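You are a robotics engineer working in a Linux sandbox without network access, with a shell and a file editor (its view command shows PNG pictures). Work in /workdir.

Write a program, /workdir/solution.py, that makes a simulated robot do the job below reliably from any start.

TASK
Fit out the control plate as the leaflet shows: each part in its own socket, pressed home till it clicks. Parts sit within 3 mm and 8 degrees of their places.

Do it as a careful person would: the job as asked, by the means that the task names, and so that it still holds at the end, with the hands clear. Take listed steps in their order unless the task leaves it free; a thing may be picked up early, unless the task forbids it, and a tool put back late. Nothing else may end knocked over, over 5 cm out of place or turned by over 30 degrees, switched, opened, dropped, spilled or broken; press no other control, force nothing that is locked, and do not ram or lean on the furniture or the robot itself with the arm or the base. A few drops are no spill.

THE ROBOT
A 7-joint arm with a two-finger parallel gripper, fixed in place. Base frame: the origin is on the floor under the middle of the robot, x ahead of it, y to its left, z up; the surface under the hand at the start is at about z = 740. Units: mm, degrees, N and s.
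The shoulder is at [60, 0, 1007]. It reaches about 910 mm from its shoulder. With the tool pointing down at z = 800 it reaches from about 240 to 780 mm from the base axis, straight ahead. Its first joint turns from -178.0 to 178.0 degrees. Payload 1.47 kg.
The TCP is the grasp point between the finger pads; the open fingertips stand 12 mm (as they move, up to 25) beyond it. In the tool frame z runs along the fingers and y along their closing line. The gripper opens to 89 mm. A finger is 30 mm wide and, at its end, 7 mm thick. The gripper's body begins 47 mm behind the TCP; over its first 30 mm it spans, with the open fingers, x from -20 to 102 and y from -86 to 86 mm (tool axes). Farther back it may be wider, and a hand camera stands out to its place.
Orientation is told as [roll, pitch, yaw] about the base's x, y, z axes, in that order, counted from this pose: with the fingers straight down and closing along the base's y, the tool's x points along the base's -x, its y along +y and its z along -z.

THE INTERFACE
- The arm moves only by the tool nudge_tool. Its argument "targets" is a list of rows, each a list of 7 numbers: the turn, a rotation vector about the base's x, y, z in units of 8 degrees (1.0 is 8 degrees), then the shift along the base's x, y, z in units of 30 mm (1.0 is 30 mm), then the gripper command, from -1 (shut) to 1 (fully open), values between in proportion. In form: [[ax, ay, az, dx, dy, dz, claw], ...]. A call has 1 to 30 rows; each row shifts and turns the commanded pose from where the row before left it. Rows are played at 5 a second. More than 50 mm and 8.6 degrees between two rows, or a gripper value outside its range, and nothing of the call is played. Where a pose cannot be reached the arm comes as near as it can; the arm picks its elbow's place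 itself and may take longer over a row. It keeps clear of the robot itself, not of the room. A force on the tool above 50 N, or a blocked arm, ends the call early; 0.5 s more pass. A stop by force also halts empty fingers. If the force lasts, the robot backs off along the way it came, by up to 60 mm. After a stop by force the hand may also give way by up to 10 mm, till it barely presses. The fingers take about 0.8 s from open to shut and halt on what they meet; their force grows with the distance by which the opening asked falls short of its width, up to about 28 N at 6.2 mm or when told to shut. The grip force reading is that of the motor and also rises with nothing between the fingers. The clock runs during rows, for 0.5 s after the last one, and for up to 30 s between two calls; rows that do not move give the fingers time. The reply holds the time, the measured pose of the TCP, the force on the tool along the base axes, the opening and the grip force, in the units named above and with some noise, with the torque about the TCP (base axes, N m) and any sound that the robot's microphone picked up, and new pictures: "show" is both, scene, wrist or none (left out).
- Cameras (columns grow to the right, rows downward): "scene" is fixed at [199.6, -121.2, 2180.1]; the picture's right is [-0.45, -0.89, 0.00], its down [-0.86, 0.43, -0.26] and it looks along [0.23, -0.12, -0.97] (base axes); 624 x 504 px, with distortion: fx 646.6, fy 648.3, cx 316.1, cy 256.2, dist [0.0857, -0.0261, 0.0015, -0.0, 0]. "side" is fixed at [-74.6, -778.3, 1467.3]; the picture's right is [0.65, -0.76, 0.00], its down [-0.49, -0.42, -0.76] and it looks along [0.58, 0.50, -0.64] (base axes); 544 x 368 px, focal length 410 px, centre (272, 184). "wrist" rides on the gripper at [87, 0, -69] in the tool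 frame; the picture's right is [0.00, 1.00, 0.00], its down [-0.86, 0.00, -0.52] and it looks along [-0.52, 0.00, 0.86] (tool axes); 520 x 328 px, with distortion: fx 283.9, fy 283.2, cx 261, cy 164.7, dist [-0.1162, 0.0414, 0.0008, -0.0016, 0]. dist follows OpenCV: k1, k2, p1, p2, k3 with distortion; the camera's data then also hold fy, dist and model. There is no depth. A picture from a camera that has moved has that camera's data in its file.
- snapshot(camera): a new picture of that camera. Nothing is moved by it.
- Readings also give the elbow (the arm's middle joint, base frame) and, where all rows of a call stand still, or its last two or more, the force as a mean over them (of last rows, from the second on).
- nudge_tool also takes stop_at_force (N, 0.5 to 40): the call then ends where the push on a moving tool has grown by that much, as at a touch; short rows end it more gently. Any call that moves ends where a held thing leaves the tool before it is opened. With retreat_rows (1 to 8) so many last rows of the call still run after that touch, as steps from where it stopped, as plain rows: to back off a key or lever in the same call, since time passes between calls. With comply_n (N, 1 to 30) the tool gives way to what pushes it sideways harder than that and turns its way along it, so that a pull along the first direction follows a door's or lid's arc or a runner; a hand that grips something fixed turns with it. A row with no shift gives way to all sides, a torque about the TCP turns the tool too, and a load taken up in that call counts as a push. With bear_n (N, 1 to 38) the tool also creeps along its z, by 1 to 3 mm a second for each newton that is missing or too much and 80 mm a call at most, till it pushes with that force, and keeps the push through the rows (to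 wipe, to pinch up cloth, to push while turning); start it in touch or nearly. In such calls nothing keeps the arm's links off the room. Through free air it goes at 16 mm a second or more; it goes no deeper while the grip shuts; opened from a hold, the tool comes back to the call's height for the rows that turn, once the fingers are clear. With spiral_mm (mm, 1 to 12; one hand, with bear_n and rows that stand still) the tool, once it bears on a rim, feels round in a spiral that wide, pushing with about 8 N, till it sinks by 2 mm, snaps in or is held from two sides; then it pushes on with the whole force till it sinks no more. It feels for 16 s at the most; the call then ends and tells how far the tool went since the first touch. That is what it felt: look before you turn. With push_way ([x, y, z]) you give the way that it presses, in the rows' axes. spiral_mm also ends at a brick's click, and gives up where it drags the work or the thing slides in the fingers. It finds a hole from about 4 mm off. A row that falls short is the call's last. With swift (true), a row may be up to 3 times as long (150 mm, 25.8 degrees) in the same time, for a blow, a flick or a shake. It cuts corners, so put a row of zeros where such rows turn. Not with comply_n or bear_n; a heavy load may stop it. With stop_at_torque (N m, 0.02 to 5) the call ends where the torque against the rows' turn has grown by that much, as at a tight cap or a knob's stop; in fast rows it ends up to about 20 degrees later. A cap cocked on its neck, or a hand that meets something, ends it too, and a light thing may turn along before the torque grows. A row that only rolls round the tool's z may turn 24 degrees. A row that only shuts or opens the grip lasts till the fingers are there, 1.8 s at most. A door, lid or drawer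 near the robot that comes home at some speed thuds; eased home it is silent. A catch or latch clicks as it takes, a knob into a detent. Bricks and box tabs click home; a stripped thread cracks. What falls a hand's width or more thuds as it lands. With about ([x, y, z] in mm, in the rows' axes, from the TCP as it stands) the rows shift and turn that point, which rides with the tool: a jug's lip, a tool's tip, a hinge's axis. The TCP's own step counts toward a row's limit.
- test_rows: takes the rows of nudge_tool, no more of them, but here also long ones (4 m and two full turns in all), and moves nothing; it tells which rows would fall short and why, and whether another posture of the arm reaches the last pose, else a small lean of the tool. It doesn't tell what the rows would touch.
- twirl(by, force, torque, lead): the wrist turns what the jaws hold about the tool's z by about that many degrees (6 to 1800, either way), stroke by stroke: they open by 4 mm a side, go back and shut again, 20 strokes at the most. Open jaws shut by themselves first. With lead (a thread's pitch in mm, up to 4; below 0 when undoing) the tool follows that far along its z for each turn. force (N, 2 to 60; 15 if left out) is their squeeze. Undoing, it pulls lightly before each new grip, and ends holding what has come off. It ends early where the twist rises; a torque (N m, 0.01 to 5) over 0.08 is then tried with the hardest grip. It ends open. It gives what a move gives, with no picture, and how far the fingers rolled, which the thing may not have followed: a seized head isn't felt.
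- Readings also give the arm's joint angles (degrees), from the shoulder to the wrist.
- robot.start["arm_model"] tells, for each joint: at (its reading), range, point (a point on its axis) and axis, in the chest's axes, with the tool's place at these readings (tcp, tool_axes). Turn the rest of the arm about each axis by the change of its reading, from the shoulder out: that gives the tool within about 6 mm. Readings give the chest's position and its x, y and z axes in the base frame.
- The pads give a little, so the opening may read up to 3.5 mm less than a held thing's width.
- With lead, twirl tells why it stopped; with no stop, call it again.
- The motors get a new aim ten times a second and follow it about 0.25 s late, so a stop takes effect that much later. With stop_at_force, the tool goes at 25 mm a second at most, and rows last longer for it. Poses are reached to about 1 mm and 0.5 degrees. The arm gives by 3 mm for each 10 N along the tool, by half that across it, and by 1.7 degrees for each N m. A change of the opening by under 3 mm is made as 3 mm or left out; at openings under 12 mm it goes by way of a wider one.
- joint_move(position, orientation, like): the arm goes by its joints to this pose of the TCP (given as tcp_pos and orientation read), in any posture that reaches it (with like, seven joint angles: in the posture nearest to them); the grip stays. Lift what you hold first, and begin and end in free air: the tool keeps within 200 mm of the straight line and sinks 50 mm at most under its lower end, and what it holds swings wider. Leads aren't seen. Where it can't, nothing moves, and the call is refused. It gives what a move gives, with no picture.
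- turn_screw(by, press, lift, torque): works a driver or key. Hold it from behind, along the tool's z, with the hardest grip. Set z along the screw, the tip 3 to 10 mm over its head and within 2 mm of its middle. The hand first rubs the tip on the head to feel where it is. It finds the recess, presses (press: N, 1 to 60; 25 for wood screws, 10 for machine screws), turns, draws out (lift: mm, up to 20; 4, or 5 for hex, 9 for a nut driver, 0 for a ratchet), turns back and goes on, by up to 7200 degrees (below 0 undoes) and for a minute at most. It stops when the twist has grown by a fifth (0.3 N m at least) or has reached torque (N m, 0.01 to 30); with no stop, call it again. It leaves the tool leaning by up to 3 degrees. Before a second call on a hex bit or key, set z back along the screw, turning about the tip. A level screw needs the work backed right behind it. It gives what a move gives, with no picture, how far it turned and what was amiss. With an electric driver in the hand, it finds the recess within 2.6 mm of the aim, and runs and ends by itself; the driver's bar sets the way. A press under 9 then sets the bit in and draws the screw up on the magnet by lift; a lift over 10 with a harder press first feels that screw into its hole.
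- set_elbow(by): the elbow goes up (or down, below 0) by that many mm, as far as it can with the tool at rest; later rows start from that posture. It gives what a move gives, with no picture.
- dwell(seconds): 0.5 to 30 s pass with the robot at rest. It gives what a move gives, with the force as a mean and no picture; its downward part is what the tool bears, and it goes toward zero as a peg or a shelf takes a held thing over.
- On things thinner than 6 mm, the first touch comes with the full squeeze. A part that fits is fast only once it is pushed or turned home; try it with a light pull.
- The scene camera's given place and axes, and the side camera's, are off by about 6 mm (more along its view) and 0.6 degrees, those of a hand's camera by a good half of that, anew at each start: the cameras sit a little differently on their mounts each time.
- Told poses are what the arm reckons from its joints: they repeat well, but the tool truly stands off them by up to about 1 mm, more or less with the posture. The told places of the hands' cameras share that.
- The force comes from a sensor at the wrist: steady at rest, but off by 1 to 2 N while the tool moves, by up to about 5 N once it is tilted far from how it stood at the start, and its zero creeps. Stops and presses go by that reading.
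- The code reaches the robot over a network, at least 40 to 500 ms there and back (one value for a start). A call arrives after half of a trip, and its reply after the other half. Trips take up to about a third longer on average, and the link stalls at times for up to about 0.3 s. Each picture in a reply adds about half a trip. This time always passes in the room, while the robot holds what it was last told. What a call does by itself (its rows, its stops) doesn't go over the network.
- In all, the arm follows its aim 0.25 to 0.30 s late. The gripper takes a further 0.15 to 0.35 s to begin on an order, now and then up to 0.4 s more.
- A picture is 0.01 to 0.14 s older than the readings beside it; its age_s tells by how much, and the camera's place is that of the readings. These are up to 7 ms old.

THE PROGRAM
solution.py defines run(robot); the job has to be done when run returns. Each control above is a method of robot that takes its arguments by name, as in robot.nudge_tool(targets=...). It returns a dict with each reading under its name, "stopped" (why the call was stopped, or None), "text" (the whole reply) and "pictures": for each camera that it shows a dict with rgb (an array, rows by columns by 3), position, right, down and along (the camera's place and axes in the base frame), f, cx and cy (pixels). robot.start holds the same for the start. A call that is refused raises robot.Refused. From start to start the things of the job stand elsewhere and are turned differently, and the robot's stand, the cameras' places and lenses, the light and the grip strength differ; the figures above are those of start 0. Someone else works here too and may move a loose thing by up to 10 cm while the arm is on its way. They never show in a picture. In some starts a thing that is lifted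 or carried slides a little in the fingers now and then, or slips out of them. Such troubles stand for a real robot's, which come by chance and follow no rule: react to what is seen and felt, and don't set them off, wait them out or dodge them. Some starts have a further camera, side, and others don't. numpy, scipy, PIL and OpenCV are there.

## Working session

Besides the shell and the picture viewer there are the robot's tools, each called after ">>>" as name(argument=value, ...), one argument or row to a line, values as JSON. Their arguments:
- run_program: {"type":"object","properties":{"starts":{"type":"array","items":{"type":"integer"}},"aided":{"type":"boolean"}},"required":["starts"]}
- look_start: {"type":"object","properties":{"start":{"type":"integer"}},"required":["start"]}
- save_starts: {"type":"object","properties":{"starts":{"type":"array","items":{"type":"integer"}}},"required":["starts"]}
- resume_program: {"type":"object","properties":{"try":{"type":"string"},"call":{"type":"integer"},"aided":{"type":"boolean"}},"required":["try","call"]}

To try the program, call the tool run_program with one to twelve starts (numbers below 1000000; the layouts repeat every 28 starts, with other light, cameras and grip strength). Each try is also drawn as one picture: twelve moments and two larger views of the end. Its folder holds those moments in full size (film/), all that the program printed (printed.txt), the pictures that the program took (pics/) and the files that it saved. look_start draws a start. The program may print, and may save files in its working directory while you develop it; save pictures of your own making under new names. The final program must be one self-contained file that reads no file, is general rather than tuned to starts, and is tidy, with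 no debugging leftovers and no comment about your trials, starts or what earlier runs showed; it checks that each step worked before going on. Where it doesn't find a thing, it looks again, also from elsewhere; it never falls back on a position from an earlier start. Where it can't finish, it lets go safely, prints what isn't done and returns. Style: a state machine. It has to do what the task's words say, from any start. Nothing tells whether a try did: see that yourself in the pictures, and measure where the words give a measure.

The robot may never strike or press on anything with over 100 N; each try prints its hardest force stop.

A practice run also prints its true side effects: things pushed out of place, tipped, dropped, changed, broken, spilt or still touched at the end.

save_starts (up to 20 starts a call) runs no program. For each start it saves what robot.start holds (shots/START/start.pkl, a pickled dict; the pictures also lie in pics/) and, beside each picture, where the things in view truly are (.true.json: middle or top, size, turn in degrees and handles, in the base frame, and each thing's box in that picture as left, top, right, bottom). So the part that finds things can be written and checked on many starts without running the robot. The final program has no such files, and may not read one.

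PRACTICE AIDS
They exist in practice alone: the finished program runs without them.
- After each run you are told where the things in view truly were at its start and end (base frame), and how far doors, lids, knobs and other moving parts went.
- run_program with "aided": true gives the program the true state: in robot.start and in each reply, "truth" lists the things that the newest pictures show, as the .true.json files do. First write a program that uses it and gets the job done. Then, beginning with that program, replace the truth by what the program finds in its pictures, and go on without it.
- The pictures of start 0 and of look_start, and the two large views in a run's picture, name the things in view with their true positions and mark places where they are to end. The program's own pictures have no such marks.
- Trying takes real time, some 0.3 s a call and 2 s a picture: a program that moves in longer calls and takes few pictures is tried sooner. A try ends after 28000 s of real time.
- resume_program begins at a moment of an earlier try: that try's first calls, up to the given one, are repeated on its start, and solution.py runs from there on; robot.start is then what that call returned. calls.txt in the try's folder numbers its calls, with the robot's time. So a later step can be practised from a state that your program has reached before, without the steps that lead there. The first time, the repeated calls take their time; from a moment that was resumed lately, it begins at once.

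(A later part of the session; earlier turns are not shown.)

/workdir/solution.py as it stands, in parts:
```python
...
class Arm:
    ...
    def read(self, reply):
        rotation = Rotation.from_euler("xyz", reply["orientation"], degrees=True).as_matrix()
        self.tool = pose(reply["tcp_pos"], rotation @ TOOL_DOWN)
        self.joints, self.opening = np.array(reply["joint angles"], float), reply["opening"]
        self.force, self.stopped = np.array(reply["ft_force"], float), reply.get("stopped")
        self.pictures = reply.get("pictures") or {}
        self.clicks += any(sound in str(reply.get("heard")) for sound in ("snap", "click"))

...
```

>>> run_program(
  starts=[212,213,214,215,216,217,218,219],
  aided=false,
)

```text
start 212: the program ran to its end; ended at 1282 s after 725 calls; force stops 0; side effects: none; picture: runs/027_start212/film.png
truly, at the start (base frame, mm): control plate middle [590.0, -90.0, 762.0], turned -90.0 degrees; control box middle [542.0, 119.0, 767.0], turned 44.0 degrees; orange relay middle [513.0, -446.0, 751.0], turned 171.0 degrees; blue relay middle [452.0, -43.0, 751.0], turned -49.0 degrees; yellow relay middle [667.0, -511.0, 751.0], turned 64.0 degrees; flame card middle [602.0, 205.0, 770.0], turned -84.0 degrees; green terminal plug middle [419.0, 311.0, 748.0], turned 82.0 degrees; brown terminal plug middle [445.0, 169.0, 748.0], turned -81.0 degrees; white terminal plug middle [355.0, 162.0, 748.0], turned -59.0 degrees; ceramic fuse middle [624.0, -277.0, 747.0], turned 4.0 degrees; ceramic fuse middle [451.0, -311.0, 747.0], turned 109.0 degrees; fuse cover middle [691.0, -374.0, 753.0], turned 111.0 degrees; red lamp lens middle [709.0, -170.0, 749.0], turned 176.0 degrees; green lamp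 lens middle [428.0, 90.0, 749.0], turned 150.0 degrees; timer knob middle [658.0, 327.0, 749.0], turned 86.0 degrees; fuse cradle middle [585.0, -346.0, 744.0], turned -81.0 degrees
truly, at the end (base frame, mm): control plate middle [590.0, -90.0, 762.0], turned -90.0 degrees; control box middle [636.0, -32.0, 781.0], turned -90.0 degrees; orange relay middle [636.0, -128.0, 777.0], turned -90.0 degrees; blue relay middle [636.0, -169.0, 777.0], turned -90.0 degrees; yellow relay middle [636.0, -210.0, 777.0], turned -90.0 degrees; flame card middle [637.0, -89.0, 779.0], turned -90.0 degrees; green terminal plug middle [540.0, 18.0, 767.0], turned -90.0 degrees; brown terminal plug middle [540.0, -32.0, 767.0], turned -90.0 degrees; white terminal plug middle [540.0, -70.0, 767.0], turned -89.0 degrees; ceramic fuse middle [530.0, -129.0, 769.0], turned -90.0 degrees; ceramic fuse middle [555.0, -129.0, 769.0], turned 90.0 degrees; fuse cover middle [542.0, -129.0, 769.0], turned 90.0 degrees; red lamp lens middle [562.0, -184.0, 768.0], turned 87.0 degrees; green lamp lens middle [524.0, -184.0, 768.0], turned 53.0 degrees; timer knob middle [543.0, -215.0, 769.0], turned -92.0 degrees; plug block middle [598.0, 238.0, 746.0], turned -84.0 degrees
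control box: has moved
control box: fitted
flame card: fitted
orange relay: fitted
blue relay: fitted
yellow relay: fitted
green plug: fitted
brown plug: fitted
white plug: fitted
fuse 1: fitted
fuse 2: stayed on the rim of its socket
fuse 2: fitted
fuse cover: fitted
red lens: fitted
green lens: fitted
timer knob: fitted
all parts are fitted

start 213: the program ran to its end; ended at 1193 s after 705 calls; force stops 0; side effects: none; picture: runs/027_start213/film.png
truly, at the start (base frame, mm): control plate middle [540.0, -240.0, 762.0], turned -90.0 degrees; control box middle [669.0, 118.0, 767.0], turned -77.0 degrees; orange relay middle [675.0, -415.0, 751.0], turned -168.0 degrees; blue relay middle [470.0, -596.0, 751.0], turned 145.0 degrees; yellow relay middle [667.0, -269.0, 751.0], turned 26.0 degrees; flame card middle [548.0, -50.0, 770.0], turned -86.0 degrees; green terminal plug middle [345.0, -156.0, 748.0], turned -87.0 degrees; brown terminal plug middle [374.0, 184.0, 748.0], turned 9.0 degrees; white terminal plug middle [457.0, 110.0, 748.0], turned 65.0 degrees; ceramic fuse middle [401.0, -272.0, 747.0], turned 149.0 degrees; ceramic fuse middle [435.0, -423.0, 747.0], turned -120.0 degrees; fuse cover middle [380.0, -344.0, 753.0], turned -85.0 degrees; red lamp lens middle [487.0, -437.0, 749.0], turned 96.0 degrees; green lamp lens middle [408.0, -109.0, 749.0], turned -32.0 degrees; timer knob middle [651.0, 17.0, 749.0], turned -94.0 degrees; fuse cradle middle [560.0, -445.0, 744.0], turned -90.0 degrees
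truly, at the end (base frame, mm): control plate middle [540.0, -240.0, 762.0], turned -90.0 degrees; control box middle [586.0, -182.0, 781.0], turned -90.0 degrees; orange relay middle [586.0, -278.0, 777.0], turned -90.0 degrees; blue relay middle [586.0, -319.0, 777.0], turned -90.0 degrees; yellow relay middle [586.0, -360.0, 777.0], turned -90.0 degrees; flame card middle [587.0, -239.0, 779.0], turned -90.0 degrees; green terminal plug middle [490.0, -133.0, 767.0], turned -90.0 degrees; brown terminal plug middle [490.0, -182.0, 767.0], turned -90.0 degrees; white terminal plug middle [490.0, -220.0, 767.0], turned -90.0 degrees; ceramic fuse middle [505.0, -280.0, 769.0], turned 90.0 degrees; ceramic fuse middle [480.0, -279.0, 769.0], turned -90.0 degrees; fuse cover middle [492.0, -279.0, 769.0], turned -90.0 degrees; red lamp lens middle [512.0, -334.0, 768.0], turned 65.0 degrees; green lamp lens middle [474.0, -334.0, 768.0], turned -100.0 degrees; timer knob middle [493.0, -365.0, 769.0], turned -90.0 degrees; plug block middle [546.0, -17.0, 746.0], turned -86.0 degrees
control box: fitted
flame card: fitted
orange relay: fitted
blue relay: fitted
yellow relay: fitted
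green plug: fitted
brown plug: slipped out of the fingers
brown plug: fitted
white plug: fitted
fuse 1: fitted
fuse 2: stayed on the rim of its socket
fuse 2: fitted
fuse cover: fitted
red lens: fitted
green lens: fitted
timer knob: fitted
all parts are fitted

start 214: the program ran to its end; ended at 1244 s after 700 calls; force stops 0; side effects: none; picture: runs/027_start214/film.png
truly, at the start (base frame, mm): control plate middle [547.0, -159.0, 762.0], turned -90.0 degrees; control box middle [306.0, -33.0, 767.0], turned 57.0 degrees; orange relay middle [656.0, -528.0, 751.0], turned -68.0 degrees; blue relay middle [307.0, -563.0, 751.0], turned -156.0 degrees; yellow relay middle [367.0, -213.0, 751.0], turned -56.0 degrees; flame card middle [541.0, 85.0, 770.0], turned -91.0 degrees; green terminal plug middle [353.0, 115.0, 748.0], turned 15.0 degrees; brown terminal plug middle [653.0, 210.0, 748.0], turned 161.0 degrees; white terminal plug middle [425.0, -254.0, 748.0], turned 25.0 degrees; ceramic fuse middle [579.0, -462.0, 747.0], turned 163.0 degrees; ceramic fuse middle [506.0, -603.0, 747.0], turned 32.0 degrees; fuse cover middle [399.0, -418.0, 753.0], turned -18.0 degrees; red lamp lens middle [509.0, -528.0, 749.0], turned 174.0 degrees; green lamp lens middle [633.0, 34.0, 749.0], turned 103.0 degrees; timer knob middle [666.0, 77.0, 749.0], turned 172.0 degrees; plug block middle [541.0, 118.0, 746.0], turned -91.0 degrees
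truly, at the end (base frame, mm): control plate middle [547.0, -159.0, 762.0], turned -90.0 degrees; control box middle [593.0, -101.0, 781.0], turned -90.0 degrees; orange relay middle [593.0, -197.0, 777.0], turned -90.0 degrees; blue relay middle [593.0, -238.0, 777.0], turned -90.0 degrees; yellow relay middle [592.0, -279.0, 777.0], turned -90.0 degrees; flame card middle [593.0, -158.0, 779.0], turned -90.0 degrees; green terminal plug middle [497.0, -51.0, 767.0], turned -90.0 degrees; brown terminal plug middle [497.0, -101.0, 767.0], turned -90.0 degrees; white terminal plug middle [497.0, -140.0, 767.0], turned -90.0 degrees; ceramic fuse middle [511.0, -199.0, 769.0], turned 90.0 degrees; ceramic fuse middle [486.0, -199.0, 769.0], turned 90.0 degrees; fuse cover middle [499.0, -198.0, 769.0], turned -90.0 degrees; red lamp lens middle [519.0, -253.0, 768.0], turned 140.0 degrees; green lamp lens middle [481.0, -253.0, 768.0], turned 5.0 degrees; timer knob middle [499.0, -284.0, 769.0], turned -90.0 degrees; plug block middle [541.0, 118.0, 746.0], turned -91.0 degrees
control box: has moved
control box: fitted
flame card: fitted
orange relay: fitted
blue relay: fitted
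yellow relay: fitted
green plug: fitted
brown plug: fitted
white plug: fitted
fuse 1: fitted
fuse 2: fitted
fuse cover: fitted
red lens: fitted
green lens: fitted
timer knob: fitted
all parts are fitted

start 215: the program ran to its end; ended at 1174 s after 724 calls; force stops 0; side effects: none; picture: runs/027_start215/film.png
truly, at the start (base frame, mm): control plate middle [610.0, -85.0, 762.0], turned -94.0 degrees; control box middle [422.0, -50.0, 767.0], turned -18.0 degrees; orange relay middle [415.0, -278.0, 751.0], turned 71.0 degrees; blue relay middle [488.0, -314.0, 751.0], turned -5.0 degrees; yellow relay middle [752.0, -267.0, 751.0], turned -30.0 degrees; flame card middle [594.0, 125.0, 770.0], turned -90.0 degrees; green terminal plug middle [684.0, 269.0, 748.0], turned -62.0 degrees; brown terminal plug middle [384.0, 38.0, 748.0], turned -112.0 degrees; white terminal plug middle [427.0, 190.0, 748.0], turned 148.0 degrees; ceramic fuse middle [469.0, -493.0, 747.0], turned -21.0 degrees; ceramic fuse middle [713.0, -454.0, 747.0], turned -109.0 degrees; fuse cover middle [636.0, -564.0, 753.0], turned -123.0 degrees; red lamp lens middle [329.0, -340.0, 749.0], turned 89.0 degrees; green lamp lens middle [504.0, 256.0, 749.0], turned 16.0 degrees; timer knob middle [757.0, -174.0, 749.0], turned -176.0 degrees; plug block middle [594.0, 158.0, 746.0], turned -90.0 degrees
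truly, at the end (base frame, mm): control plate middle [610.0, -85.0, 762.0], turned -94.0 degrees; control box middle [660.0, -30.0, 781.0], turned -94.0 degrees; orange relay middle [654.0, -126.0, 777.0], turned -94.0 degrees; blue relay middle [651.0, -167.0, 777.0], turned -94.0 degrees; yellow relay middle [648.0, -208.0, 777.0], turned -94.0 degrees; flame card middle [657.0, -87.0, 779.0], turned -94.0 degrees; green terminal plug middle [568.0, 26.0, 767.0], turned -93.0 degrees; brown terminal plug middle [564.0, -24.0, 767.0], turned -94.0 degrees; white terminal plug middle [562.0, -62.0, 767.0], turned -93.0 degrees; ceramic fuse middle [547.0, -121.0, 769.0], turned -94.0 degrees; ceramic fuse middle [572.0, -122.0, 769.0], turned -94.0 degrees; fuse cover middle [560.0, -121.0, 769.0], turned -94.0 degrees; red lamp lens middle [576.0, -177.0, 768.0], turned 43.0 degrees; green lamp lens middle [538.0, -175.0, 768.0], turned -112.0 degrees; timer knob middle [555.0, -207.0, 769.0], turned -93.0 degrees; plug block middle [594.0, 158.0, 746.0], turned -90.0 degrees
control box: fitted
flame card: fitted
orange relay: fitted
blue relay: fitted
yellow relay: fitted
green plug: fitted
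brown plug: not reached
brown plug: fitted
white plug: fitted
fuse 1: fitted
fuse 2: fitted
fuse cover: fitted
red lens: fitted
green lens: fitted
timer knob: fitted
all parts are fitted

start 216: the program ran to its end; ended at 1120 s after 680 calls; force stops 0; side effects: none; picture: runs/027_start216/film.png
truly, at the start (base frame, mm): control plate middle [585.0, 13.0, 762.0], turned 96.0 degrees; control box middle [525.0, 214.0, 767.0], turned 84.0 degrees; orange relay middle [343.0, -368.0, 751.0], turned 179.0 degrees; blue relay middle [369.0, -308.0, 751.0], turned -86.0 degrees; yellow relay middle [361.0, -238.0, 751.0], turned -140.0 degrees; flame card middle [417.0, 301.0, 770.0], turned -89.0 degrees; green terminal plug middle [659.0, 246.0, 748.0], turned -46.0 degrees; brown terminal plug middle [375.0, 98.0, 748.0], turned 30.0 degrees; white terminal plug middle [412.0, 425.0, 748.0], turned 117.0 degrees; ceramic fuse middle [554.0, -287.0, 747.0], turned -122.0 degrees; ceramic fuse middle [435.0, -244.0, 747.0], turned -51.0 degrees; fuse cover middle [544.0, -422.0, 753.0], turned 52.0 degrees; red lamp lens middle [641.0, -332.0, 749.0], turned 135.0 degrees; green lamp lens middle [411.0, 30.0, 749.0], turned -127.0 degrees; timer knob middle [406.0, 239.0, 749.0], turned -102.0 degrees; fuse cradle middle [560.0, -195.0, 744.0], turned -90.0 degrees
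truly, at the end (base frame, mm): control plate middle [585.0, 13.0, 762.0], turned 96.0 degrees; control box middle [546.0, -50.0, 781.0], turned 96.0 degrees; orange relay middle [535.0, 45.0, 777.0], turned 96.0 degrees; blue relay middle [530.0, 86.0, 777.0], turned 96.0 degrees; yellow relay middle [526.0, 127.0, 777.0], turned 96.0 degrees; flame card middle [540.0, 6.0, 779.0], turned 96.0 degrees; green terminal plug middle [647.0, -90.0, 767.0], turned 96.0 degrees; brown terminal plug middle [641.0, -39.0, 767.0], turned 96.0 degrees; white terminal plug middle [637.0, -2.0, 767.0], turned 96.0 degrees; ceramic fuse middle [616.0, 55.0, 770.0], turned 96.0 degrees; ceramic fuse middle [641.0, 58.0, 769.0], turned -84.0 degrees; fuse cover middle [628.0, 57.0, 769.0], turned 97.0 degrees; red lamp lens middle [602.0, 109.0, 768.0], turned -104.0 degrees; green lamp lens middle [640.0, 113.0, 768.0], turned -41.0 degrees; timer knob middle [618.0, 142.0, 769.0], turned 98.0 degrees; fuse cradle middle [560.0, -195.0, 744.0], turned -90.0 degrees
control box: fitted
flame card: fitted
orange relay: fitted
blue relay: fitted
yellow relay: fitted
green plug: fitted
brown plug: fitted
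white plug: fitted
fuse 1: stayed on the rim of its socket
fuse 1: stayed on the rim of its socket
fuse 1: stayed on the rim of its socket
fuse 1: fitted
fuse 2: fitted
fuse cover: fitted
red lens: fitted
green lens: fitted
timer knob: fitted
all parts are fitted

start 217: the program ran to its end; ended at 1206 s after 658 calls; force stops 0; side effects: none; picture: runs/027_start217/film.png
truly, at the start (base frame, mm): control plate middle [536.0, 13.0, 762.0], turned -90.0 degrees; control box middle [712.0, 207.0, 767.0], turned 18.0 degrees; orange relay middle [492.0, -310.0, 751.0], turned 110.0 degrees; blue relay middle [414.0, -385.0, 751.0], turned 100.0 degrees; yellow relay middle [468.0, -232.0, 751.0], turned -177.0 degrees; flame card middle [533.0, 239.0, 770.0], turned -104.0 degrees; green terminal plug middle [673.0, 318.0, 748.0], turned -111.0 degrees; brown terminal plug middle [672.0, 127.0, 748.0], turned 151.0 degrees; white terminal plug middle [656.0, 448.0, 748.0], turned 23.0 degrees; ceramic fuse middle [616.0, -268.0, 747.0], turned 40.0 degrees; ceramic fuse middle [402.0, 9.0, 747.0], turned -45.0 degrees; fuse cover middle [697.0, 32.0, 753.0], turned 87.0 degrees; red lamp lens middle [698.0, -263.0, 749.0], turned 5.0 degrees; green lamp lens middle [334.0, 263.0, 749.0], turned 29.0 degrees; timer knob middle [336.0, 36.0, 749.0], turned -41.0 degrees; plug block middle [541.0, 271.0, 746.0], turned -104.0 degrees
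truly, at the end (base frame, mm): control plate middle [536.0, 13.0, 762.0], turned -90.0 degrees; control box middle [582.0, 71.0, 781.0], turned -90.0 degrees; orange relay middle [582.0, -25.0, 777.0], turned -90.0 degrees; blue relay middle [581.0, -66.0, 777.0], turned -90.0 degrees; yellow relay middle [581.0, -107.0, 777.0], turned -90.0 degrees; flame card middle [583.0, 14.0, 779.0], turned -90.0 degrees; green terminal plug middle [487.0, 122.0, 767.0], turned -90.0 degrees; brown terminal plug middle [486.0, 72.0, 767.0], turned -90.0 degrees; white terminal plug middle [486.0, 33.0, 767.0], turned -90.0 degrees; ceramic fuse middle [500.0, -26.0, 769.0], turned -90.0 degrees; ceramic fuse middle [475.0, -26.0, 769.0], turned -90.0 degrees; fuse cover middle [488.0, -25.0, 769.0], turned -90.0 degrees; red lamp lens middle [507.0, -81.0, 768.0], turned -53.0 degrees; green lamp lens middle [469.0, -80.0, 768.0], turned -106.0 degrees; timer knob middle [488.0, -111.0, 769.0], turned -89.0 degrees; fuse cradle middle [560.0, -195.0, 744.0], turned -90.0 degrees
control box: fitted
flame card: fitted
orange relay: fitted
blue relay: fitted
yellow relay: fitted
green plug: fitted
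brown plug: fitted
white plug: fitted
fuse 1: fitted
fuse 2: fitted
fuse cover: fitted
red lens: fitted
green lens: fitted
timer knob: fitted
all parts are fitted

start 218: the program ran to its end; ended at 1501 s after 803 calls; force stops 0; side effects: none; picture: runs/027_start218/film.png
truly, at the start (base frame, mm): control plate middle [561.0, -39.0, 762.0], turned -90.0 degrees; control box middle [304.0, 252.0, 767.0], turned 157.0 degrees; orange relay middle [296.0, -398.0, 751.0], turned -51.0 degrees; blue relay middle [452.0, -215.0, 751.0], turned 10.0 degrees; yellow relay middle [388.0, -295.0, 751.0], turned -28.0 degrees; flame card middle [552.0, 187.0, 770.0], turned -72.0 degrees; green terminal plug middle [690.0, 97.0, 748.0], turned 135.0 degrees; brown terminal plug middle [664.0, 215.0, 748.0], turned 119.0 degrees; white terminal plug middle [353.0, 127.0, 748.0], turned -120.0 degrees; ceramic fuse middle [392.0, -117.0, 747.0], turned -177.0 degrees; ceramic fuse middle [414.0, -39.0, 747.0], turned 36.0 degrees; fuse cover middle [353.0, -501.0, 753.0], turned -78.0 degrees; red lamp lens middle [465.0, -525.0, 749.0], turned -111.0 degrees; green lamp lens middle [411.0, 202.0, 749.0], turned 94.0 degrees; timer knob middle [458.0, 377.0, 749.0], turned -58.0 degrees; plug block middle [542.0, 218.0, 746.0], turned -72.0 degrees
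truly, at the end (base frame, mm): control plate middle [561.0, -39.0, 762.0], turned -90.0 degrees; control box middle [607.0, 19.0, 781.0], turned -90.0 degrees; orange relay middle [607.0, -77.0, 777.0], turned -90.0 degrees; blue relay middle [607.0, -118.0, 777.0], turned -90.0 degrees; yellow relay middle [607.0, -159.0, 777.0], turned -90.0 degrees; flame card middle [608.0, -38.0, 779.0], turned -90.0 degrees; green terminal plug middle [511.0, 69.0, 767.0], turned -89.0 degrees; brown terminal plug middle [511.0, 20.0, 767.0], turned -90.0 degrees; white terminal plug middle [511.0, -18.0, 767.0], turned -90.0 degrees; ceramic fuse middle [501.0, -78.0, 769.0], turned 90.0 degrees; ceramic fuse middle [526.0, -78.0, 770.0], turned -90.0 degrees; fuse cover middle [513.0, -77.0, 769.0], turned -90.0 degrees; red lamp lens middle [533.0, -132.0, 768.0], turned -138.0 degrees; green lamp lens middle [495.0, -132.0, 768.0], turned -22.0 degrees; timer knob middle [514.0, -163.0, 769.0], turned -90.0 degrees; plug block middle [542.0, 218.0, 746.0], turned -72.0 degrees
control box: fitted
flame card: stayed on the rim of its socket
flame card: fitted
orange relay: fitted
blue relay: slipped out of the fingers
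blue relay: fitted
yellow relay: fitted
green plug: slid in the fingers
green plug: fitted
brown plug: fitted
white plug: fitted
fuse 1: stayed on the rim of its socket
fuse 1: fitted
fuse 2: slipped out of the fingers
fuse 2: not where it was
fuse 2: fitted
fuse cover: fitted
red lens: fitted
green lens: fitted
timer knob: fitted
all parts are fitted

start 219: the program ran to its end; ended at 1281 s after 704 calls; force stops 0; side effects: none; picture: runs/027_start219/film.png
truly, at the start (base frame, mm): control plate middle [534.0, -198.0, 762.0], turned -87.0 degrees; control box middle [684.0, -14.0, 767.0], turned 81.0 degrees; orange relay middle [690.0, -505.0, 751.0], turned 134.0 degrees; blue relay middle [352.0, -278.0, 751.0], turned -12.0 degrees; yellow relay middle [674.0, -244.0, 751.0], turned -104.0 degrees; flame card middle [534.0, 80.0, 770.0], turned -92.0 degrees; green terminal plug middle [440.0, 219.0, 748.0], turned 76.0 degrees; brown terminal plug middle [389.0, -121.0, 748.0], turned 166.0 degrees; white terminal plug middle [732.0, 62.0, 748.0], turned -99.0 degrees; ceramic fuse middle [296.0, -501.0, 747.0], turned 45.0 degrees; ceramic fuse middle [312.0, -357.0, 747.0], turned -36.0 degrees; fuse cover middle [509.0, -512.0, 753.0], turned 57.0 degrees; red lamp lens middle [404.0, -593.0, 749.0], turned 13.0 degrees; green lamp lens middle [492.0, -6.0, 749.0], turned 174.0 degrees; timer knob middle [327.0, -3.0, 749.0], turned 30.0 degrees; fuse cradle middle [560.0, -395.0, 744.0], turned -90.0 degrees
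truly, at the end (base frame, mm): control plate middle [534.0, -198.0, 762.0], turned -87.0 degrees; control box middle [577.0, -138.0, 781.0], turned -87.0 degrees; orange relay middle [582.0, -234.0, 777.0], turned -87.0 degrees; blue relay middle [584.0, -275.0, 777.0], turned -87.0 degrees; yellow relay middle [586.0, -315.0, 777.0], turned -87.0 degrees; flame card middle [580.0, -195.0, 779.0], turned -87.0 degrees; green terminal plug middle [479.0, -93.0, 767.0], turned -87.0 degrees; brown terminal plug middle [482.0, -142.0, 767.0], turned -87.0 degrees; white terminal plug middle [483.0, -181.0, 767.0], turned -87.0 degrees; ceramic fuse middle [476.0, -240.0, 769.0], turned 93.0 degrees; ceramic fuse middle [501.0, -239.0, 770.0], turned -87.0 degrees; fuse cover middle [488.0, -239.0, 769.0], turned 93.0 degrees; red lamp lens middle [511.0, -293.0, 768.0], turned -29.0 degrees; green lamp lens middle [473.0, -295.0, 768.0], turned 93.0 degrees; timer knob middle [493.0, -325.0, 769.0], turned -88.0 degrees; plug block middle [535.0, 113.0, 746.0], turned -92.0 degrees
control box: fitted
flame card: fitted
orange relay: fitted
blue relay: fitted
yellow relay: slipped out of the fingers
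yellow relay: fitted
green plug: slipped out of the fingers
green plug: fitted
brown plug: fitted
white plug: fitted
fuse 1: fitted
fuse 2: stayed on the rim of its socket
fuse 2: fitted
fuse cover: fitted
red lens: fitted
green lens: fitted
timer knob: fitted
all parts are fitted
```

>>> run_program(
  starts=[220,221,222,223,224,225,226,227],
  aided=false,
)

```text
start 220: the program ran to its end; ended at 1308 s after 772 calls; force stops 0; side effects: none; picture: runs/028_start220/film.png
truly, at the start (base frame, mm): control plate middle [559.0, -233.0, 762.0], turned -88.0 degrees; control box middle [660.0, 117.0, 767.0], turned 110.0 degrees; orange relay middle [382.0, -110.0, 751.0], turned 52.0 degrees; blue relay middle [416.0, -190.0, 751.0], turned -105.0 degrees; yellow relay middle [392.0, -631.0, 751.0], turned -79.0 degrees; flame card middle [535.0, 42.0, 770.0], turned -90.0 degrees; green terminal plug middle [305.0, -66.0, 748.0], turned 49.0 degrees; brown terminal plug middle [462.0, -14.0, 748.0], turned 19.0 degrees; white terminal plug middle [328.0, -145.0, 748.0], turned 12.0 degrees; ceramic fuse middle [355.0, -333.0, 747.0], turned 134.0 degrees; ceramic fuse middle [459.0, -460.0, 747.0], turned -170.0 degrees; fuse cover middle [668.0, -543.0, 753.0], turned 34.0 degrees; red lamp lens middle [745.0, -401.0, 749.0], turned 177.0 degrees; green lamp lens middle [411.0, 89.0, 749.0], turned 66.0 degrees; timer knob middle [662.0, -57.0, 749.0], turned 164.0 degrees; plug block middle [535.0, 75.0, 746.0], turned -90.0 degrees
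truly, at the end (base frame, mm): control plate middle [559.0, -233.0, 762.0], turned -88.0 degrees; control box middle [602.0, -173.0, 781.0], turned -88.0 degrees; orange relay middle [606.0, -269.0, 777.0], turned -88.0 degrees; blue relay middle [608.0, -310.0, 777.0], turned -88.0 degrees; yellow relay middle [609.0, -351.0, 777.0], turned -88.0 degrees; flame card middle [605.0, -230.0, 779.0], turned -88.0 degrees; green terminal plug middle [505.0, -127.0, 767.0], turned -87.0 degrees; brown terminal plug middle [507.0, -177.0, 767.0], turned -88.0 degrees; white terminal plug middle [508.0, -215.0, 767.0], turned -88.0 degrees; ceramic fuse middle [500.0, -275.0, 769.0], turned 92.0 degrees; ceramic fuse middle [525.0, -274.0, 769.0], turned 92.0 degrees; fuse cover middle [512.0, -274.0, 769.0], turned 92.0 degrees; red lamp lens middle [534.0, -328.0, 768.0], turned 89.0 degrees; green lamp lens middle [496.0, -329.0, 768.0], turned -22.0 degrees; timer knob middle [516.0, -359.0, 769.0], turned -88.0 degrees; plug block middle [535.0, 75.0, 746.0], turned -90.0 degrees
control box: fitted
flame card: fitted
orange relay: no room for the hand
orange relay: fitted
blue relay: fitted
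yellow relay: fitted
green plug: has moved
green plug: fitted
brown plug: fitted
white plug: fitted
fuse 1: fitted
fuse 2: stayed on the rim of its socket
fuse 2: fitted
fuse cover: fitted
red lens: fitted
green lens: fitted
timer knob: fitted
all parts are fitted

start 221: the program ran to its end; ended at 1046 s after 649 calls; force stops 0; side effects: none; picture: runs/028_start221/film.png
truly, at the start (base frame, mm): control plate middle [385.0, -203.0, 762.0], turned -8.0 degrees; control box middle [390.0, -31.0, 767.0], turned -9.0 degrees; orange relay middle [514.0, -530.0, 751.0], turned -4.0 degrees; blue relay middle [322.0, -514.0, 751.0], turned 146.0 degrees; yellow relay middle [490.0, -592.0, 751.0], turned -109.0 degrees; flame card middle [538.0, 77.0, 770.0], turned -93.0 degrees; green terminal plug middle [697.0, -199.0, 748.0], turned -19.0 degrees; brown terminal plug middle [460.0, 14.0, 748.0], turned 3.0 degrees; white terminal plug middle [607.0, -47.0, 748.0], turned -89.0 degrees; ceramic fuse middle [648.0, -279.0, 747.0], turned -42.0 degrees; ceramic fuse middle [634.0, -341.0, 747.0], turned -139.0 degrees; fuse cover middle [430.0, -385.0, 753.0], turned -26.0 degrees; red lamp lens middle [707.0, -384.0, 749.0], turned 70.0 degrees; green lamp lens middle [591.0, 2.0, 749.0], turned -2.0 degrees; timer knob middle [371.0, 137.0, 749.0], turned -60.0 degrees; fuse cradle middle [560.0, -445.0, 744.0], turned -90.0 degrees
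truly, at the end (base frame, mm): control plate middle [385.0, -203.0, 762.0], turned -8.0 degrees; control box middle [334.0, -149.0, 781.0], turned -8.0 degrees; orange relay middle [429.0, -163.0, 777.0], turned -8.0 degrees; blue relay middle [470.0, -170.0, 777.0], turned -8.0 degrees; yellow relay middle [510.0, -176.0, 777.0], turned -8.0 degrees; flame card middle [391.0, -158.0, 779.0], turned -8.0 degrees; green terminal plug middle [271.0, -237.0, 767.0], turned -9.0 degrees; brown terminal plug middle [321.0, -244.0, 767.0], turned -9.0 degrees; white terminal plug middle [358.0, -250.0, 767.0], turned -8.0 degrees; ceramic fuse middle [415.0, -269.0, 769.0], turned -8.0 degrees; ceramic fuse middle [419.0, -244.0, 769.0], turned 172.0 degrees; fuse cover middle [416.0, -257.0, 769.0], turned -8.0 degrees; red lamp lens middle [474.0, -245.0, 768.0], turned 119.0 degrees; green lamp lens middle [468.0, -283.0, 768.0], turned -21.0 degrees; timer knob middle [502.0, -268.0, 769.0], turned -9.0 degrees; plug block middle [539.0, 110.0, 746.0], turned -93.0 degrees
control box: fitted
flame card: fitted
orange relay: fitted
blue relay: fitted
yellow relay: fitted
green plug: fitted
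brown plug: fitted
white plug: fitted
fuse 1: stayed on the rim of its socket
fuse 1: fitted
fuse 2: fitted
fuse cover: fitted
red lens: fitted
green lens: fitted
timer knob: fitted
all parts are fitted

start 222: the program ran to its end; ended at 1334 s after 822 calls; force stops 0; side effects: none; picture: runs/028_start222/film.png
truly, at the start (base frame, mm): control plate middle [649.0, -97.0, 762.0], turned -90.0 degrees; control box middle [586.0, 353.0, 767.0], turned 131.0 degrees; orange relay middle [692.0, -482.0, 751.0], turned -178.0 degrees; blue relay middle [467.0, -121.0, 751.0], turned 173.0 degrees; yellow relay middle [740.0, -278.0, 751.0], turned 27.0 degrees; flame card middle [635.0, 192.0, 770.0], turned -90.0 degrees; green terminal plug middle [755.0, 170.0, 748.0], turned -97.0 degrees; brown terminal plug middle [570.0, 105.0, 748.0], turned 96.0 degrees; white terminal plug middle [437.0, 97.0, 748.0], turned -35.0 degrees; ceramic fuse middle [452.0, -289.0, 747.0], turned 51.0 degrees; ceramic fuse middle [764.0, -35.0, 747.0], turned 81.0 degrees; fuse cover middle [498.0, -372.0, 753.0], turned -177.0 degrees; red lamp lens middle [573.0, -395.0, 749.0], turned 109.0 degrees; green lamp lens middle [824.0, 231.0, 749.0], turned 31.0 degrees; timer knob middle [887.0, 169.0, 749.0], turned -174.0 degrees; fuse cradle middle [660.0, -295.0, 744.0], turned -90.0 degrees
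truly, at the end (base frame, mm): control plate middle [649.0, -97.0, 762.0], turned -90.0 degrees; control box middle [695.0, -39.0, 781.0], turned -90.0 degrees; orange relay middle [695.0, -135.0, 777.0], turned -90.0 degrees; blue relay middle [695.0, -176.0, 777.0], turned -90.0 degrees; yellow relay middle [694.0, -217.0, 777.0], turned -90.0 degrees; flame card middle [696.0, -96.0, 779.0], turned -90.0 degrees; green terminal plug middle [600.0, 11.0, 767.0], turned -91.0 degrees; brown terminal plug middle [600.0, -39.0, 767.0], turned -90.0 degrees; white terminal plug middle [599.0, -77.0, 767.0], turned -90.0 degrees; ceramic fuse middle [613.0, -136.0, 769.0], turned -90.0 degrees; ceramic fuse middle [588.0, -135.0, 769.0], turned 90.0 degrees; fuse cover middle [601.0, -136.0, 769.0], turned 90.0 degrees; red lamp lens middle [620.0, -191.0, 768.0], turned 54.0 degrees; green lamp lens middle [582.0, -190.0, 768.0], turned -74.0 degrees; timer knob middle [601.0, -222.0, 769.0], turned -90.0 degrees; plug block middle [635.0, 225.0, 746.0], turned -90.0 degrees
control box: fitted
flame card: fitted
orange relay: fitted
blue relay: slipped out of the fingers
blue relay: fitted
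yellow relay: fitted
green plug: fitted
brown plug: fitted
white plug: slipped out of the fingers
white plug: fitted
fuse 1: fitted
fuse 2: fitted
fuse cover: fitted
red lens: fitted
green lens: fitted
timer knob: fitted
all parts are fitted

start 223: the program ran to its end; ended at 1272 s after 743 calls; force stops 0; side effects: none; picture: runs/028_start223/film.png
truly, at the start (base frame, mm): control plate middle [530.0, -123.0, 762.0], turned -152.0 degrees; control box middle [444.0, 74.0, 767.0], turned 122.0 degrees; orange relay middle [755.0, -192.0, 751.0], turned -62.0 degrees; blue relay middle [451.0, -552.0, 751.0], turned 143.0 degrees; yellow relay middle [496.0, -314.0, 751.0], turned 175.0 degrees; flame card middle [585.0, 142.0, 770.0], turned -90.0 degrees; green terminal plug middle [604.0, 294.0, 748.0], turned -150.0 degrees; brown terminal plug middle [467.0, 154.0, 748.0], turned 51.0 degrees; white terminal plug middle [569.0, 97.0, 748.0], turned 17.0 degrees; ceramic fuse middle [724.0, -258.0, 747.0], turned 85.0 degrees; ceramic fuse middle [374.0, -366.0, 747.0], turned 180.0 degrees; fuse cover middle [694.0, -432.0, 753.0], turned -178.0 degrees; red lamp lens middle [585.0, -435.0, 749.0], turned 138.0 degrees; green lamp lens middle [767.0, -24.0, 749.0], turned 115.0 degrees; timer knob middle [839.0, 192.0, 749.0], turned 146.0 degrees; plug block middle [585.0, 175.0, 746.0], turned -90.0 degrees
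truly, at the end (base frame, mm): control plate middle [530.0, -123.0, 762.0], turned -152.0 degrees; control box middle [603.0, -136.0, 780.0], turned -152.0 degrees; orange relay middle [518.0, -181.0, 777.0], turned -152.0 degrees; blue relay middle [482.0, -200.0, 777.0], turned -152.0 degrees; yellow relay middle [446.0, -219.0, 777.0], turned -152.0 degrees; flame card middle [553.0, -163.0, 779.0], turned -152.0 degrees; green terminal plug middle [603.0, -28.0, 767.0], turned -152.0 degrees; brown terminal plug middle [559.0, -51.0, 767.0], turned -152.0 degrees; white terminal plug middle [525.0, -69.0, 767.0], turned -152.0 degrees; ceramic fuse middle [467.0, -88.0, 769.0], turned -152.0 degrees; ceramic fuse middle [480.0, -109.0, 769.0], turned -152.0 degrees; fuse cover middle [473.0, -98.0, 769.0], turned -152.0 degrees; red lamp lens middle [434.0, -142.0, 768.0], turned -164.0 degrees; green lamp lens middle [416.0, -108.0, 768.0], turned -156.0 degrees; timer knob middle [398.0, -140.0, 769.0], turned -151.0 degrees; plug block middle [585.0, 175.0, 746.0], turned -90.0 degrees
control box: fitted
flame card: fitted
orange relay: fitted
blue relay: fitted
yellow relay: fitted
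green plug: stayed on the rim of its socket
green plug: fitted
brown plug: fitted
white plug: fitted
fuse 1: fitted
fuse 2: stayed on the rim of its socket
fuse 2: fitted
fuse cover: fitted
red lens: fitted
green lens: fitted
timer knob: fitted
all parts are fitted

start 224: the program ran to its end; ended at 1365 s after 777 calls; force stops 0; side effects: none; picture: runs/028_start224/film.png
truly, at the start (base frame, mm): control plate middle [584.0, -251.0, 762.0], turned -91.0 degrees; control box middle [407.0, -108.0, 767.0], turned 50.0 degrees; orange relay middle [442.0, -341.0, 751.0], turned 166.0 degrees; blue relay middle [366.0, -572.0, 751.0], turned 42.0 degrees; yellow relay middle [715.0, -228.0, 751.0], turned -72.0 degrees; flame card middle [617.0, 16.0, 770.0], turned -98.0 degrees; green terminal plug middle [645.0, 150.0, 748.0], turned 83.0 degrees; brown terminal plug middle [719.0, -132.0, 748.0], turned -124.0 degrees; white terminal plug middle [389.0, -10.0, 748.0], turned 157.0 degrees; ceramic fuse middle [523.0, -570.0, 747.0], turned -120.0 degrees; ceramic fuse middle [437.0, -245.0, 747.0], turned -6.0 degrees; fuse cover middle [402.0, -461.0, 753.0], turned -142.0 degrees; red lamp lens middle [557.0, -626.0, 749.0], turned -154.0 degrees; green lamp lens middle [403.0, -199.0, 749.0], turned -24.0 degrees; timer knob middle [743.0, -75.0, 749.0], turned 88.0 degrees; fuse cradle middle [610.0, -445.0, 744.0], turned -90.0 degrees
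truly, at the end (base frame, mm): control plate middle [584.0, -251.0, 762.0], turned -91.0 degrees; control box middle [630.0, -194.0, 781.0], turned -91.0 degrees; orange relay middle [629.0, -290.0, 777.0], turned -91.0 degrees; blue relay middle [628.0, -331.0, 777.0], turned -91.0 degrees; yellow relay middle [628.0, -372.0, 777.0], turned -91.0 degrees; flame card middle [630.0, -251.0, 779.0], turned -91.0 degrees; green terminal plug middle [535.0, -143.0, 767.0], turned -91.0 degrees; brown terminal plug middle [535.0, -193.0, 767.0], turned -90.0 degrees; white terminal plug middle [534.0, -230.0, 767.0], turned -90.0 degrees; ceramic fuse middle [523.0, -290.0, 769.0], turned -91.0 degrees; ceramic fuse middle [548.0, -290.0, 769.0], turned -91.0 degrees; fuse cover middle [535.0, -289.0, 769.0], turned -91.0 degrees; red lamp lens middle [554.0, -344.0, 768.0], turned -163.0 degrees; green lamp lens middle [516.0, -344.0, 768.0], turned -89.0 degrees; timer knob middle [535.0, -375.0, 769.0], turned -92.0 degrees; plug block middle [621.0, 48.0, 746.0], turned -98.0 degrees
control box: fitted
flame card: stayed on the rim of its socket
flame card: fitted
orange relay: fitted
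blue relay: fitted
yellow relay: fitted
green plug: fitted
brown plug: fitted
white plug: fitted
fuse 1: fitted
fuse 2: fitted
fuse cover: fitted
red lens: fitted
green lens: fitted
timer knob: fitted
all parts are fitted

start 225: the program ran to its end; ended at 1247 s after 781 calls; force stops 0; side effects: none; picture: runs/028_start225/film.png
truly, at the start (base frame, mm): control plate middle [540.0, -140.0, 762.0], turned -90.0 degrees; control box middle [566.0, 76.0, 767.0], turned 21.0 degrees; orange relay middle [670.0, -210.0, 751.0], turned -25.0 degrees; blue relay middle [415.0, -427.0, 751.0], turned 116.0 degrees; yellow relay middle [580.0, -418.0, 751.0], turned 156.0 degrees; flame card middle [556.0, 163.0, 770.0], turned -104.0 degrees; green terminal plug middle [683.0, 23.0, 748.0], turned 94.0 degrees; brown terminal plug middle [406.0, 102.0, 748.0], turned 35.0 degrees; white terminal plug middle [354.0, -93.0, 748.0], turned -96.0 degrees; ceramic fuse middle [356.0, -478.0, 747.0], turned 75.0 degrees; ceramic fuse middle [387.0, -232.0, 747.0], turned -168.0 degrees; fuse cover middle [530.0, -547.0, 753.0], turned -97.0 degrees; red lamp lens middle [452.0, -310.0, 749.0], turned 178.0 degrees; green lamp lens middle [486.0, 63.0, 749.0], turned -22.0 degrees; timer knob middle [412.0, -176.0, 749.0], turned -171.0 degrees; fuse cradle middle [560.0, -345.0, 744.0], turned -90.0 degrees
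truly, at the end (base frame, mm): control plate middle [540.0, -140.0, 762.0], turned -90.0 degrees; control box middle [586.0, -82.0, 781.0], turned -90.0 degrees; orange relay middle [586.0, -178.0, 777.0], turned -90.0 degrees; blue relay middle [586.0, -219.0, 777.0], turned -90.0 degrees; yellow relay middle [586.0, -260.0, 777.0], turned -90.0 degrees; flame card middle [587.0, -139.0, 779.0], turned -90.0 degrees; green terminal plug middle [490.0, -32.0, 767.0], turned -90.0 degrees; brown terminal plug middle [490.0, -82.0, 767.0], turned -90.0 degrees; white terminal plug middle [490.0, -120.0, 767.0], turned -91.0 degrees; ceramic fuse middle [480.0, -179.0, 769.0], turned 90.0 degrees; ceramic fuse middle [505.0, -179.0, 769.0], turned 90.0 degrees; fuse cover middle [492.0, -179.0, 769.0], turned -90.0 degrees; red lamp lens middle [512.0, -234.0, 768.0], turned 156.0 degrees; green lamp lens middle [474.0, -234.0, 768.0], turned -115.0 degrees; timer knob middle [493.0, -265.0, 769.0], turned -89.0 degrees; plug block middle [564.0, 195.0, 746.0], turned -104.0 degrees
control box: fitted
flame card: fitted
orange relay: fitted
blue relay: fitted
yellow relay: fitted
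green plug: fitted
brown plug: fitted
white plug: fitted
fuse 1: stayed on the rim of its socket
fuse 1: fitted
fuse 2: stayed on the rim of its socket
fuse 2: stayed on the rim of its socket
fuse 2: fitted
fuse cover: fitted
red lens: fitted
green lens: fitted
timer knob: fitted
all parts are fitted

start 226: the program ran to its end; ended at 1324 s after 702 calls; force stops 0; side effects: none; picture: runs/028_start226/film.png
truly, at the start (base frame, mm): control plate middle [403.0, -191.0, 762.0], turned -8.0 degrees; control box middle [656.0, -47.0, 767.0], turned 54.0 degrees; orange relay middle [572.0, -36.0, 751.0], turned -15.0 degrees; blue relay middle [628.0, -143.0, 751.0], turned -135.0 degrees; yellow relay middle [549.0, -500.0, 751.0], turned -55.0 degrees; flame card middle [563.0, 88.0, 770.0], turned -87.0 degrees; green terminal plug middle [504.0, -35.0, 748.0], turned -16.0 degrees; brown terminal plug middle [692.0, 57.0, 748.0], turned 165.0 degrees; white terminal plug middle [685.0, 209.0, 748.0], turned -39.0 degrees; ceramic fuse middle [431.0, -505.0, 747.0], turned -36.0 degrees; ceramic fuse middle [679.0, -248.0, 747.0], turned -172.0 degrees; fuse cover middle [354.0, -376.0, 753.0], turned -138.0 degrees; red lamp lens middle [717.0, -502.0, 749.0], turned -32.0 degrees; green lamp lens middle [624.0, -246.0, 749.0], turned 98.0 degrees; timer knob middle [414.0, 218.0, 749.0], turned 128.0 degrees; fuse cradle middle [560.0, -395.0, 744.0], turned -90.0 degrees
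truly, at the end (base frame, mm): control plate middle [403.0, -191.0, 762.0], turned -8.0 degrees; control box middle [352.0, -137.0, 781.0], turned -8.0 degrees; orange relay middle [447.0, -151.0, 777.0], turned -8.0 degrees; blue relay middle [487.0, -157.0, 777.0], turned -8.0 degrees; yellow relay middle [528.0, -163.0, 777.0], turned -8.0 degrees; flame card middle [408.0, -144.0, 779.0], turned -8.0 degrees; green terminal plug middle [289.0, -224.0, 767.0], turned -9.0 degrees; brown terminal plug middle [338.0, -232.0, 767.0], turned -9.0 degrees; white terminal plug middle [376.0, -237.0, 767.0], turned -9.0 degrees; ceramic fuse middle [437.0, -232.0, 769.0], turned -8.0 degrees; ceramic fuse middle [433.0, -256.0, 769.0], turned 172.0 degrees; fuse cover middle [434.0, -244.0, 769.0], turned -9.0 degrees; red lamp lens middle [491.0, -232.0, 768.0], turned 2.0 degrees; green lamp lens middle [486.0, -270.0, 768.0], turned 103.0 degrees; timer knob middle [519.0, -255.0, 769.0], turned -9.0 degrees; plug block middle [561.0, 121.0, 746.0], turned -87.0 degrees
control box: fitted
flame card: fitted
orange relay: fitted
blue relay: fitted
yellow relay: fitted
green plug: fitted
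brown plug: fitted
white plug: fitted
fuse 1: fitted
fuse 2: fitted
fuse cover: fitted
red lens: fitted
green lens: fitted
timer knob: fitted
all parts are fitted

start 227: the program ran to its end; ended at 1369 s after 749 calls; force stops 0; side effects: none; picture: runs/028_start227/film.png
truly, at the start (base frame, mm): control plate middle [645.0, -38.0, 762.0], turned 95.0 degrees; control box middle [470.0, -105.0, 767.0], turned 38.0 degrees; orange relay middle [505.0, -229.0, 751.0], turned -82.0 degrees; blue relay middle [449.0, -384.0, 751.0], turned 171.0 degrees; yellow relay middle [395.0, -503.0, 751.0], turned -35.0 degrees; flame card middle [585.0, 192.0, 770.0], turned -90.0 degrees; green terminal plug middle [739.0, 225.0, 748.0], turned 93.0 degrees; brown terminal plug middle [469.0, -9.0, 748.0], turned -58.0 degrees; white terminal plug middle [505.0, 77.0, 748.0], turned -140.0 degrees; ceramic fuse middle [399.0, -219.0, 747.0], turned -83.0 degrees; ceramic fuse middle [708.0, -236.0, 747.0], turned 113.0 degrees; fuse cover middle [640.0, -441.0, 753.0], turned -23.0 degrees; red lamp lens middle [695.0, -359.0, 749.0], turned -56.0 degrees; green lamp lens middle [421.0, 327.0, 749.0], turned 147.0 degrees; timer knob middle [499.0, 134.0, 749.0], turned 139.0 degrees; plug block middle [585.0, 225.0, 746.0], turned -90.0 degrees
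truly, at the end (base frame, mm): control plate middle [644.0, -37.0, 762.0], turned 95.0 degrees; control box middle [603.0, -99.0, 780.0], turned 95.0 degrees; orange relay middle [595.0, -4.0, 777.0], turned 95.0 degrees; blue relay middle [591.0, 37.0, 777.0], turned 95.0 degrees; yellow relay middle [587.0, 78.0, 777.0], turned 95.0 degrees; flame card middle [598.0, -42.0, 779.0], turned 95.0 degrees; green terminal plug middle [703.0, -141.0, 767.0], turned 95.0 degrees; brown terminal plug middle [699.0, -91.0, 767.0], turned 95.0 degrees; white terminal plug middle [695.0, -53.0, 767.0], turned 95.0 degrees; ceramic fuse middle [676.0, 5.0, 769.0], turned -85.0 degrees; ceramic fuse middle [701.0, 7.0, 769.0], turned 95.0 degrees; fuse cover middle [688.0, 6.0, 769.0], turned -85.0 degrees; red lamp lens middle [663.0, 59.0, 768.0], turned 96.0 degrees; green lamp lens middle [701.0, 62.0, 768.0], turned -157.0 degrees; timer knob middle [679.0, 91.0, 769.0], turned 96.0 degrees; plug block middle [585.0, 225.0, 746.0], turned -90.0 degrees
control box: fitted
flame card: fitted
orange relay: fitted
blue relay: fitted
yellow relay: fitted
green plug: fitted
brown plug: fitted
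white plug: fitted
fuse 1: fitted
fuse 2: fitted
fuse cover: fitted
red lens: fitted
green lens: fitted
timer knob: fitted
all parts are fitted
```

```bash
cd /workdir; python3 - <<'E'
import re
s=open('chk026.py').read()
new='''
212:"590 -90 762 -90;636 -32 781 -90;636 -128 777 -90;636 -169 777 -90;636 -210 777 -90;637 -89 779 -90;540 18 767 -90;540 -32 767 -90;540 -70 767 -89;530 -129 769 -90;555 -129 769 90;542 -129 769 90;562 -184 768 87;524 -184 768 53;543 -215 769 -92",
213:"540 -240 762 -90;586 -182 781 -90;586 -278 777 -90;586 -319 777 -90;586 -360 777 -90;587 -239 779 -90;490 -133 767 -90;490 -182 767 -90;490 -220 767 -90;505 -280 769 90;480 -279 769 -90;492 -279 769 -90;512 -334 768 65;474 -334 768 -100;493 -365 769 -90",
214:"547 -159 762 -90;593 -101 781 -90;593 -197 777 -90;593 -238 777 -90;592 -279 777 -90;593 -158 779 -90;497 -51 767 -90;497 -101 767 -90;497 -140 767 -90;511 -199 769 90;486 -199 769 90;499 -198 769 -90;519 -253 768 140;481 -253 768 5;499 -284 769 -90",
215:"610 -85 762 -94;660 -30 781 -94;654 -126 777 -94;651 -167 777 -94;648 -208 777 -94;657 -87 779 -94;568 26 767 -93;564 -24 767 -94;562 -62 767 -93;547 -121 769 -94;572 -122 769 -94;560 -121 769 -94;576 -177 768 43;538 -175 768 -112;555 -207 769 -93",
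216:"585 13 762 96;546 -50 781 96;535 45 777 96;530 86 777 96;526 127 777 96;540 6 779 96;647 -90 767 96;641 -39 767 96;637 -2 767 96;616 55 770 96;641 58 769 -84;628 57 769 97;602 109 768 -104;640 113 768 -41;618 142 769 98",
217:"536 13 762 -90;582 71 781 -90;582 -25 777 -90;581 -66 777 -90;581 -107 777 -90;583 14 779 -90;487 122 767 -90;486 72 767 -90;486 33 767 -90;500 -26 769 -90;475 -26 769 -90;488 -25 769 -90;507 -81 768 -53;469 -80 768 -106;488 -111 769 -89",
218:"561 -39 762 -90;607 19 781 -90;607 -77 777 -90;607 -118 777 -90;607 -159 777 -90;608 -38 779 -90;511 69 767 -89;511 20 767 -90;511 -18 767 -90;501 -78 769 90;526 -78 770 -90;513 -77 769 -90;533 -132 768 -138;495 -132 768 -22;514 -163 769 -90",
219:"534 -198 762 -87;577 -138 781 -87;582 -234 777 -87;584 -275 777 -87;586 -315 777 -87;580 -195 779 -87;479 -93 767 -87;482 -142 767 -87;483 -181 767 -87;476 -240 769 93;501 -239 770 -87;488 -239 769 93;511 -293 768 -29;473 -295 768 93;493 -325 769 -88",
220:"559 -233 762 -88;602 -173 781 -88;606 -269 777 -88;608 -310 777 -88;609 -351 777 -88;605 -230 779 -88;505 -127 767 -87;507 -177 767 -88;508 -215 767 -88;500 -275 769 92;525 -274 769 92;512 -274 769 92;534 -328 768 89;496 -329 768 -22;516 -359 769 -88",
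221:"385 -203 762 -8;334 -149 781 -8;429 -163 777 -8;470 -170 777 -8;510 -176 777 -8;391 -158 779 -8;271 -237 767 -9;321 -244 767 -9;358 -250 767 -8;415 -269 769 -8;419 -244 769 172;416 -257 769 -8;474 -245 768 119;468 -283 768 -21;502 -268 769 -9",
222:"649 -97 762 -90;695 -39 781 -90;695 -135 777 -90;695 -176 777 -90;694 -217 777 -90;696 -96 779 -90;600 11 767 -91;600 -39 767 -90;599 -77 767 -90;613 -136 769 -90;588 -135 769 90;601 -136 769 90;620 -191 768 54;582 -190 768 -74;601 -222 769 -90",
223:"530 -123 762 -152;603 -136 780 -152;518 -181 777 -152;482 -200 777 -152;446 -219 777 -152;553 -163 779 -152;603 -28 767 -152;559 -51 767 -152;525 -69 767 -152;467 -88 769 -152;480 -109 769 -152;473 -98 769 -152;434 -142 768 -164;416 -108 768 -156;398 -140 769 -151",
224:"584 -251 762 -91;630 -194 781 -91;629 -290 777 -91;628 -331 777 -91;628 -372 777 -91;630 -251 779 -91;535 -143 767 -91;535 -193 767 -90;534 -230 767 -90;523 -290 769 -91;548 -290 769 -91;535 -289 769 -91;554 -344 768 -163;516 -344 768 -89;535 -375 769 -92",
225:"540 -140 762 -90;586 -82 781 -90;586 -178 777 -90;586 -219 777 -90;586 -260 777 -90;587 -139 779 -90;490 -32 767 -90;490 -82 767 -90;490 -120 767 -91;480 -179 769 90;505 -179 769 90;492 -179 769 -90;512 -234 768 156;474 -234 768 -115;493 -265 769 -89",
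226:"403 -191 762 -8;352 -137 781 -8;447 -151 777 -8;487 -157 777 -8;528 -163 777 -8;408 -144 779 -8;289 -224 767 -9;338 -232 767 -9;376 -237 767 -9;437 -232 769 -8;433 -256 769 172;434 -244 769 -9;491 -232 768 2;486 -270 768 103;519 -255 769 -9",
227:"644 -37 762 95;603 -99 780 95;595 -4 777 95;591 37 777 95;587 78 777 95;598 -42 779 95;703 -141 767 95;699 -91 767 95;695 -53 767 95;676 5 769 -85;701 7 769 95;688 6 769 -85;663 59 768 96;701 62 768 -157;679 91 769 96",
'''
open('chk028.py','w').write(s.replace('D={\n','D={'+new))
E
python3 chk028.py
for p in "slipped out" "slid in" "stayed on the rim"; do echo "$p: $(cat runs/02[678]_*/printed.txt | grep -c "$p") in $(grep -l "$p" runs/02[678]_*/printed.txt | wc -l) tries"; done
cat runs/02[678]_*/printed.txt | sed 's/^[^:]*: //' | sort | uniq -c
cmp solution.py runs/028_start227/solution.py && cmp solution.py runs/026_start200/solution.py && echo same file
```

```text
box [-58.  46.  19.] max off 1.4 mm, 0 deg
orange [38. 46. 15.] max off 1.0 mm, 0 deg
blue [79. 46. 15.] max off 1.6 mm, 0 deg
yellow [120.  46.  15.] max off 1.9 mm, 0 deg
card [-1.  46.3 17. ] max off 1.5 mm, 0 deg
green [-108.  -50.    5.] max off 1.6 mm, 1 deg
brown [-58. -50.   5.] max off 1.5 mm, 1 deg
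white [-20. -50.   5.] max off 1.3 mm, 1 deg
fuse [ 39.  -60.5   7. ] max off 1.9 mm, 0 deg
fuse [ 39.  -35.5   7. ] max off 1.7 mm, 0 deg
cover [ 39. -48.   7.] max off 1.4 mm, 1 deg
red [ 94. -28.   6.] max off 1.4 mm, 0 deg
grn [ 93.9 -66.    6. ] max off 1.8 mm, 0 deg
knob [124.9 -47.    7. ] max off 1.5 mm, 4 deg
slipped out: 21 in 12 tries
slid in: 4 in 4 tries
stayed on the rim: 27 in 15 tries
     28 all parts are fitted
    392 fitted
      7 has moved
      5 no room for the hand
      1 not reached
      2 not where it was
      4 slid in the fingers
     21 slipped out of the fingers
     27 stayed on the rim of its socket
same file
```

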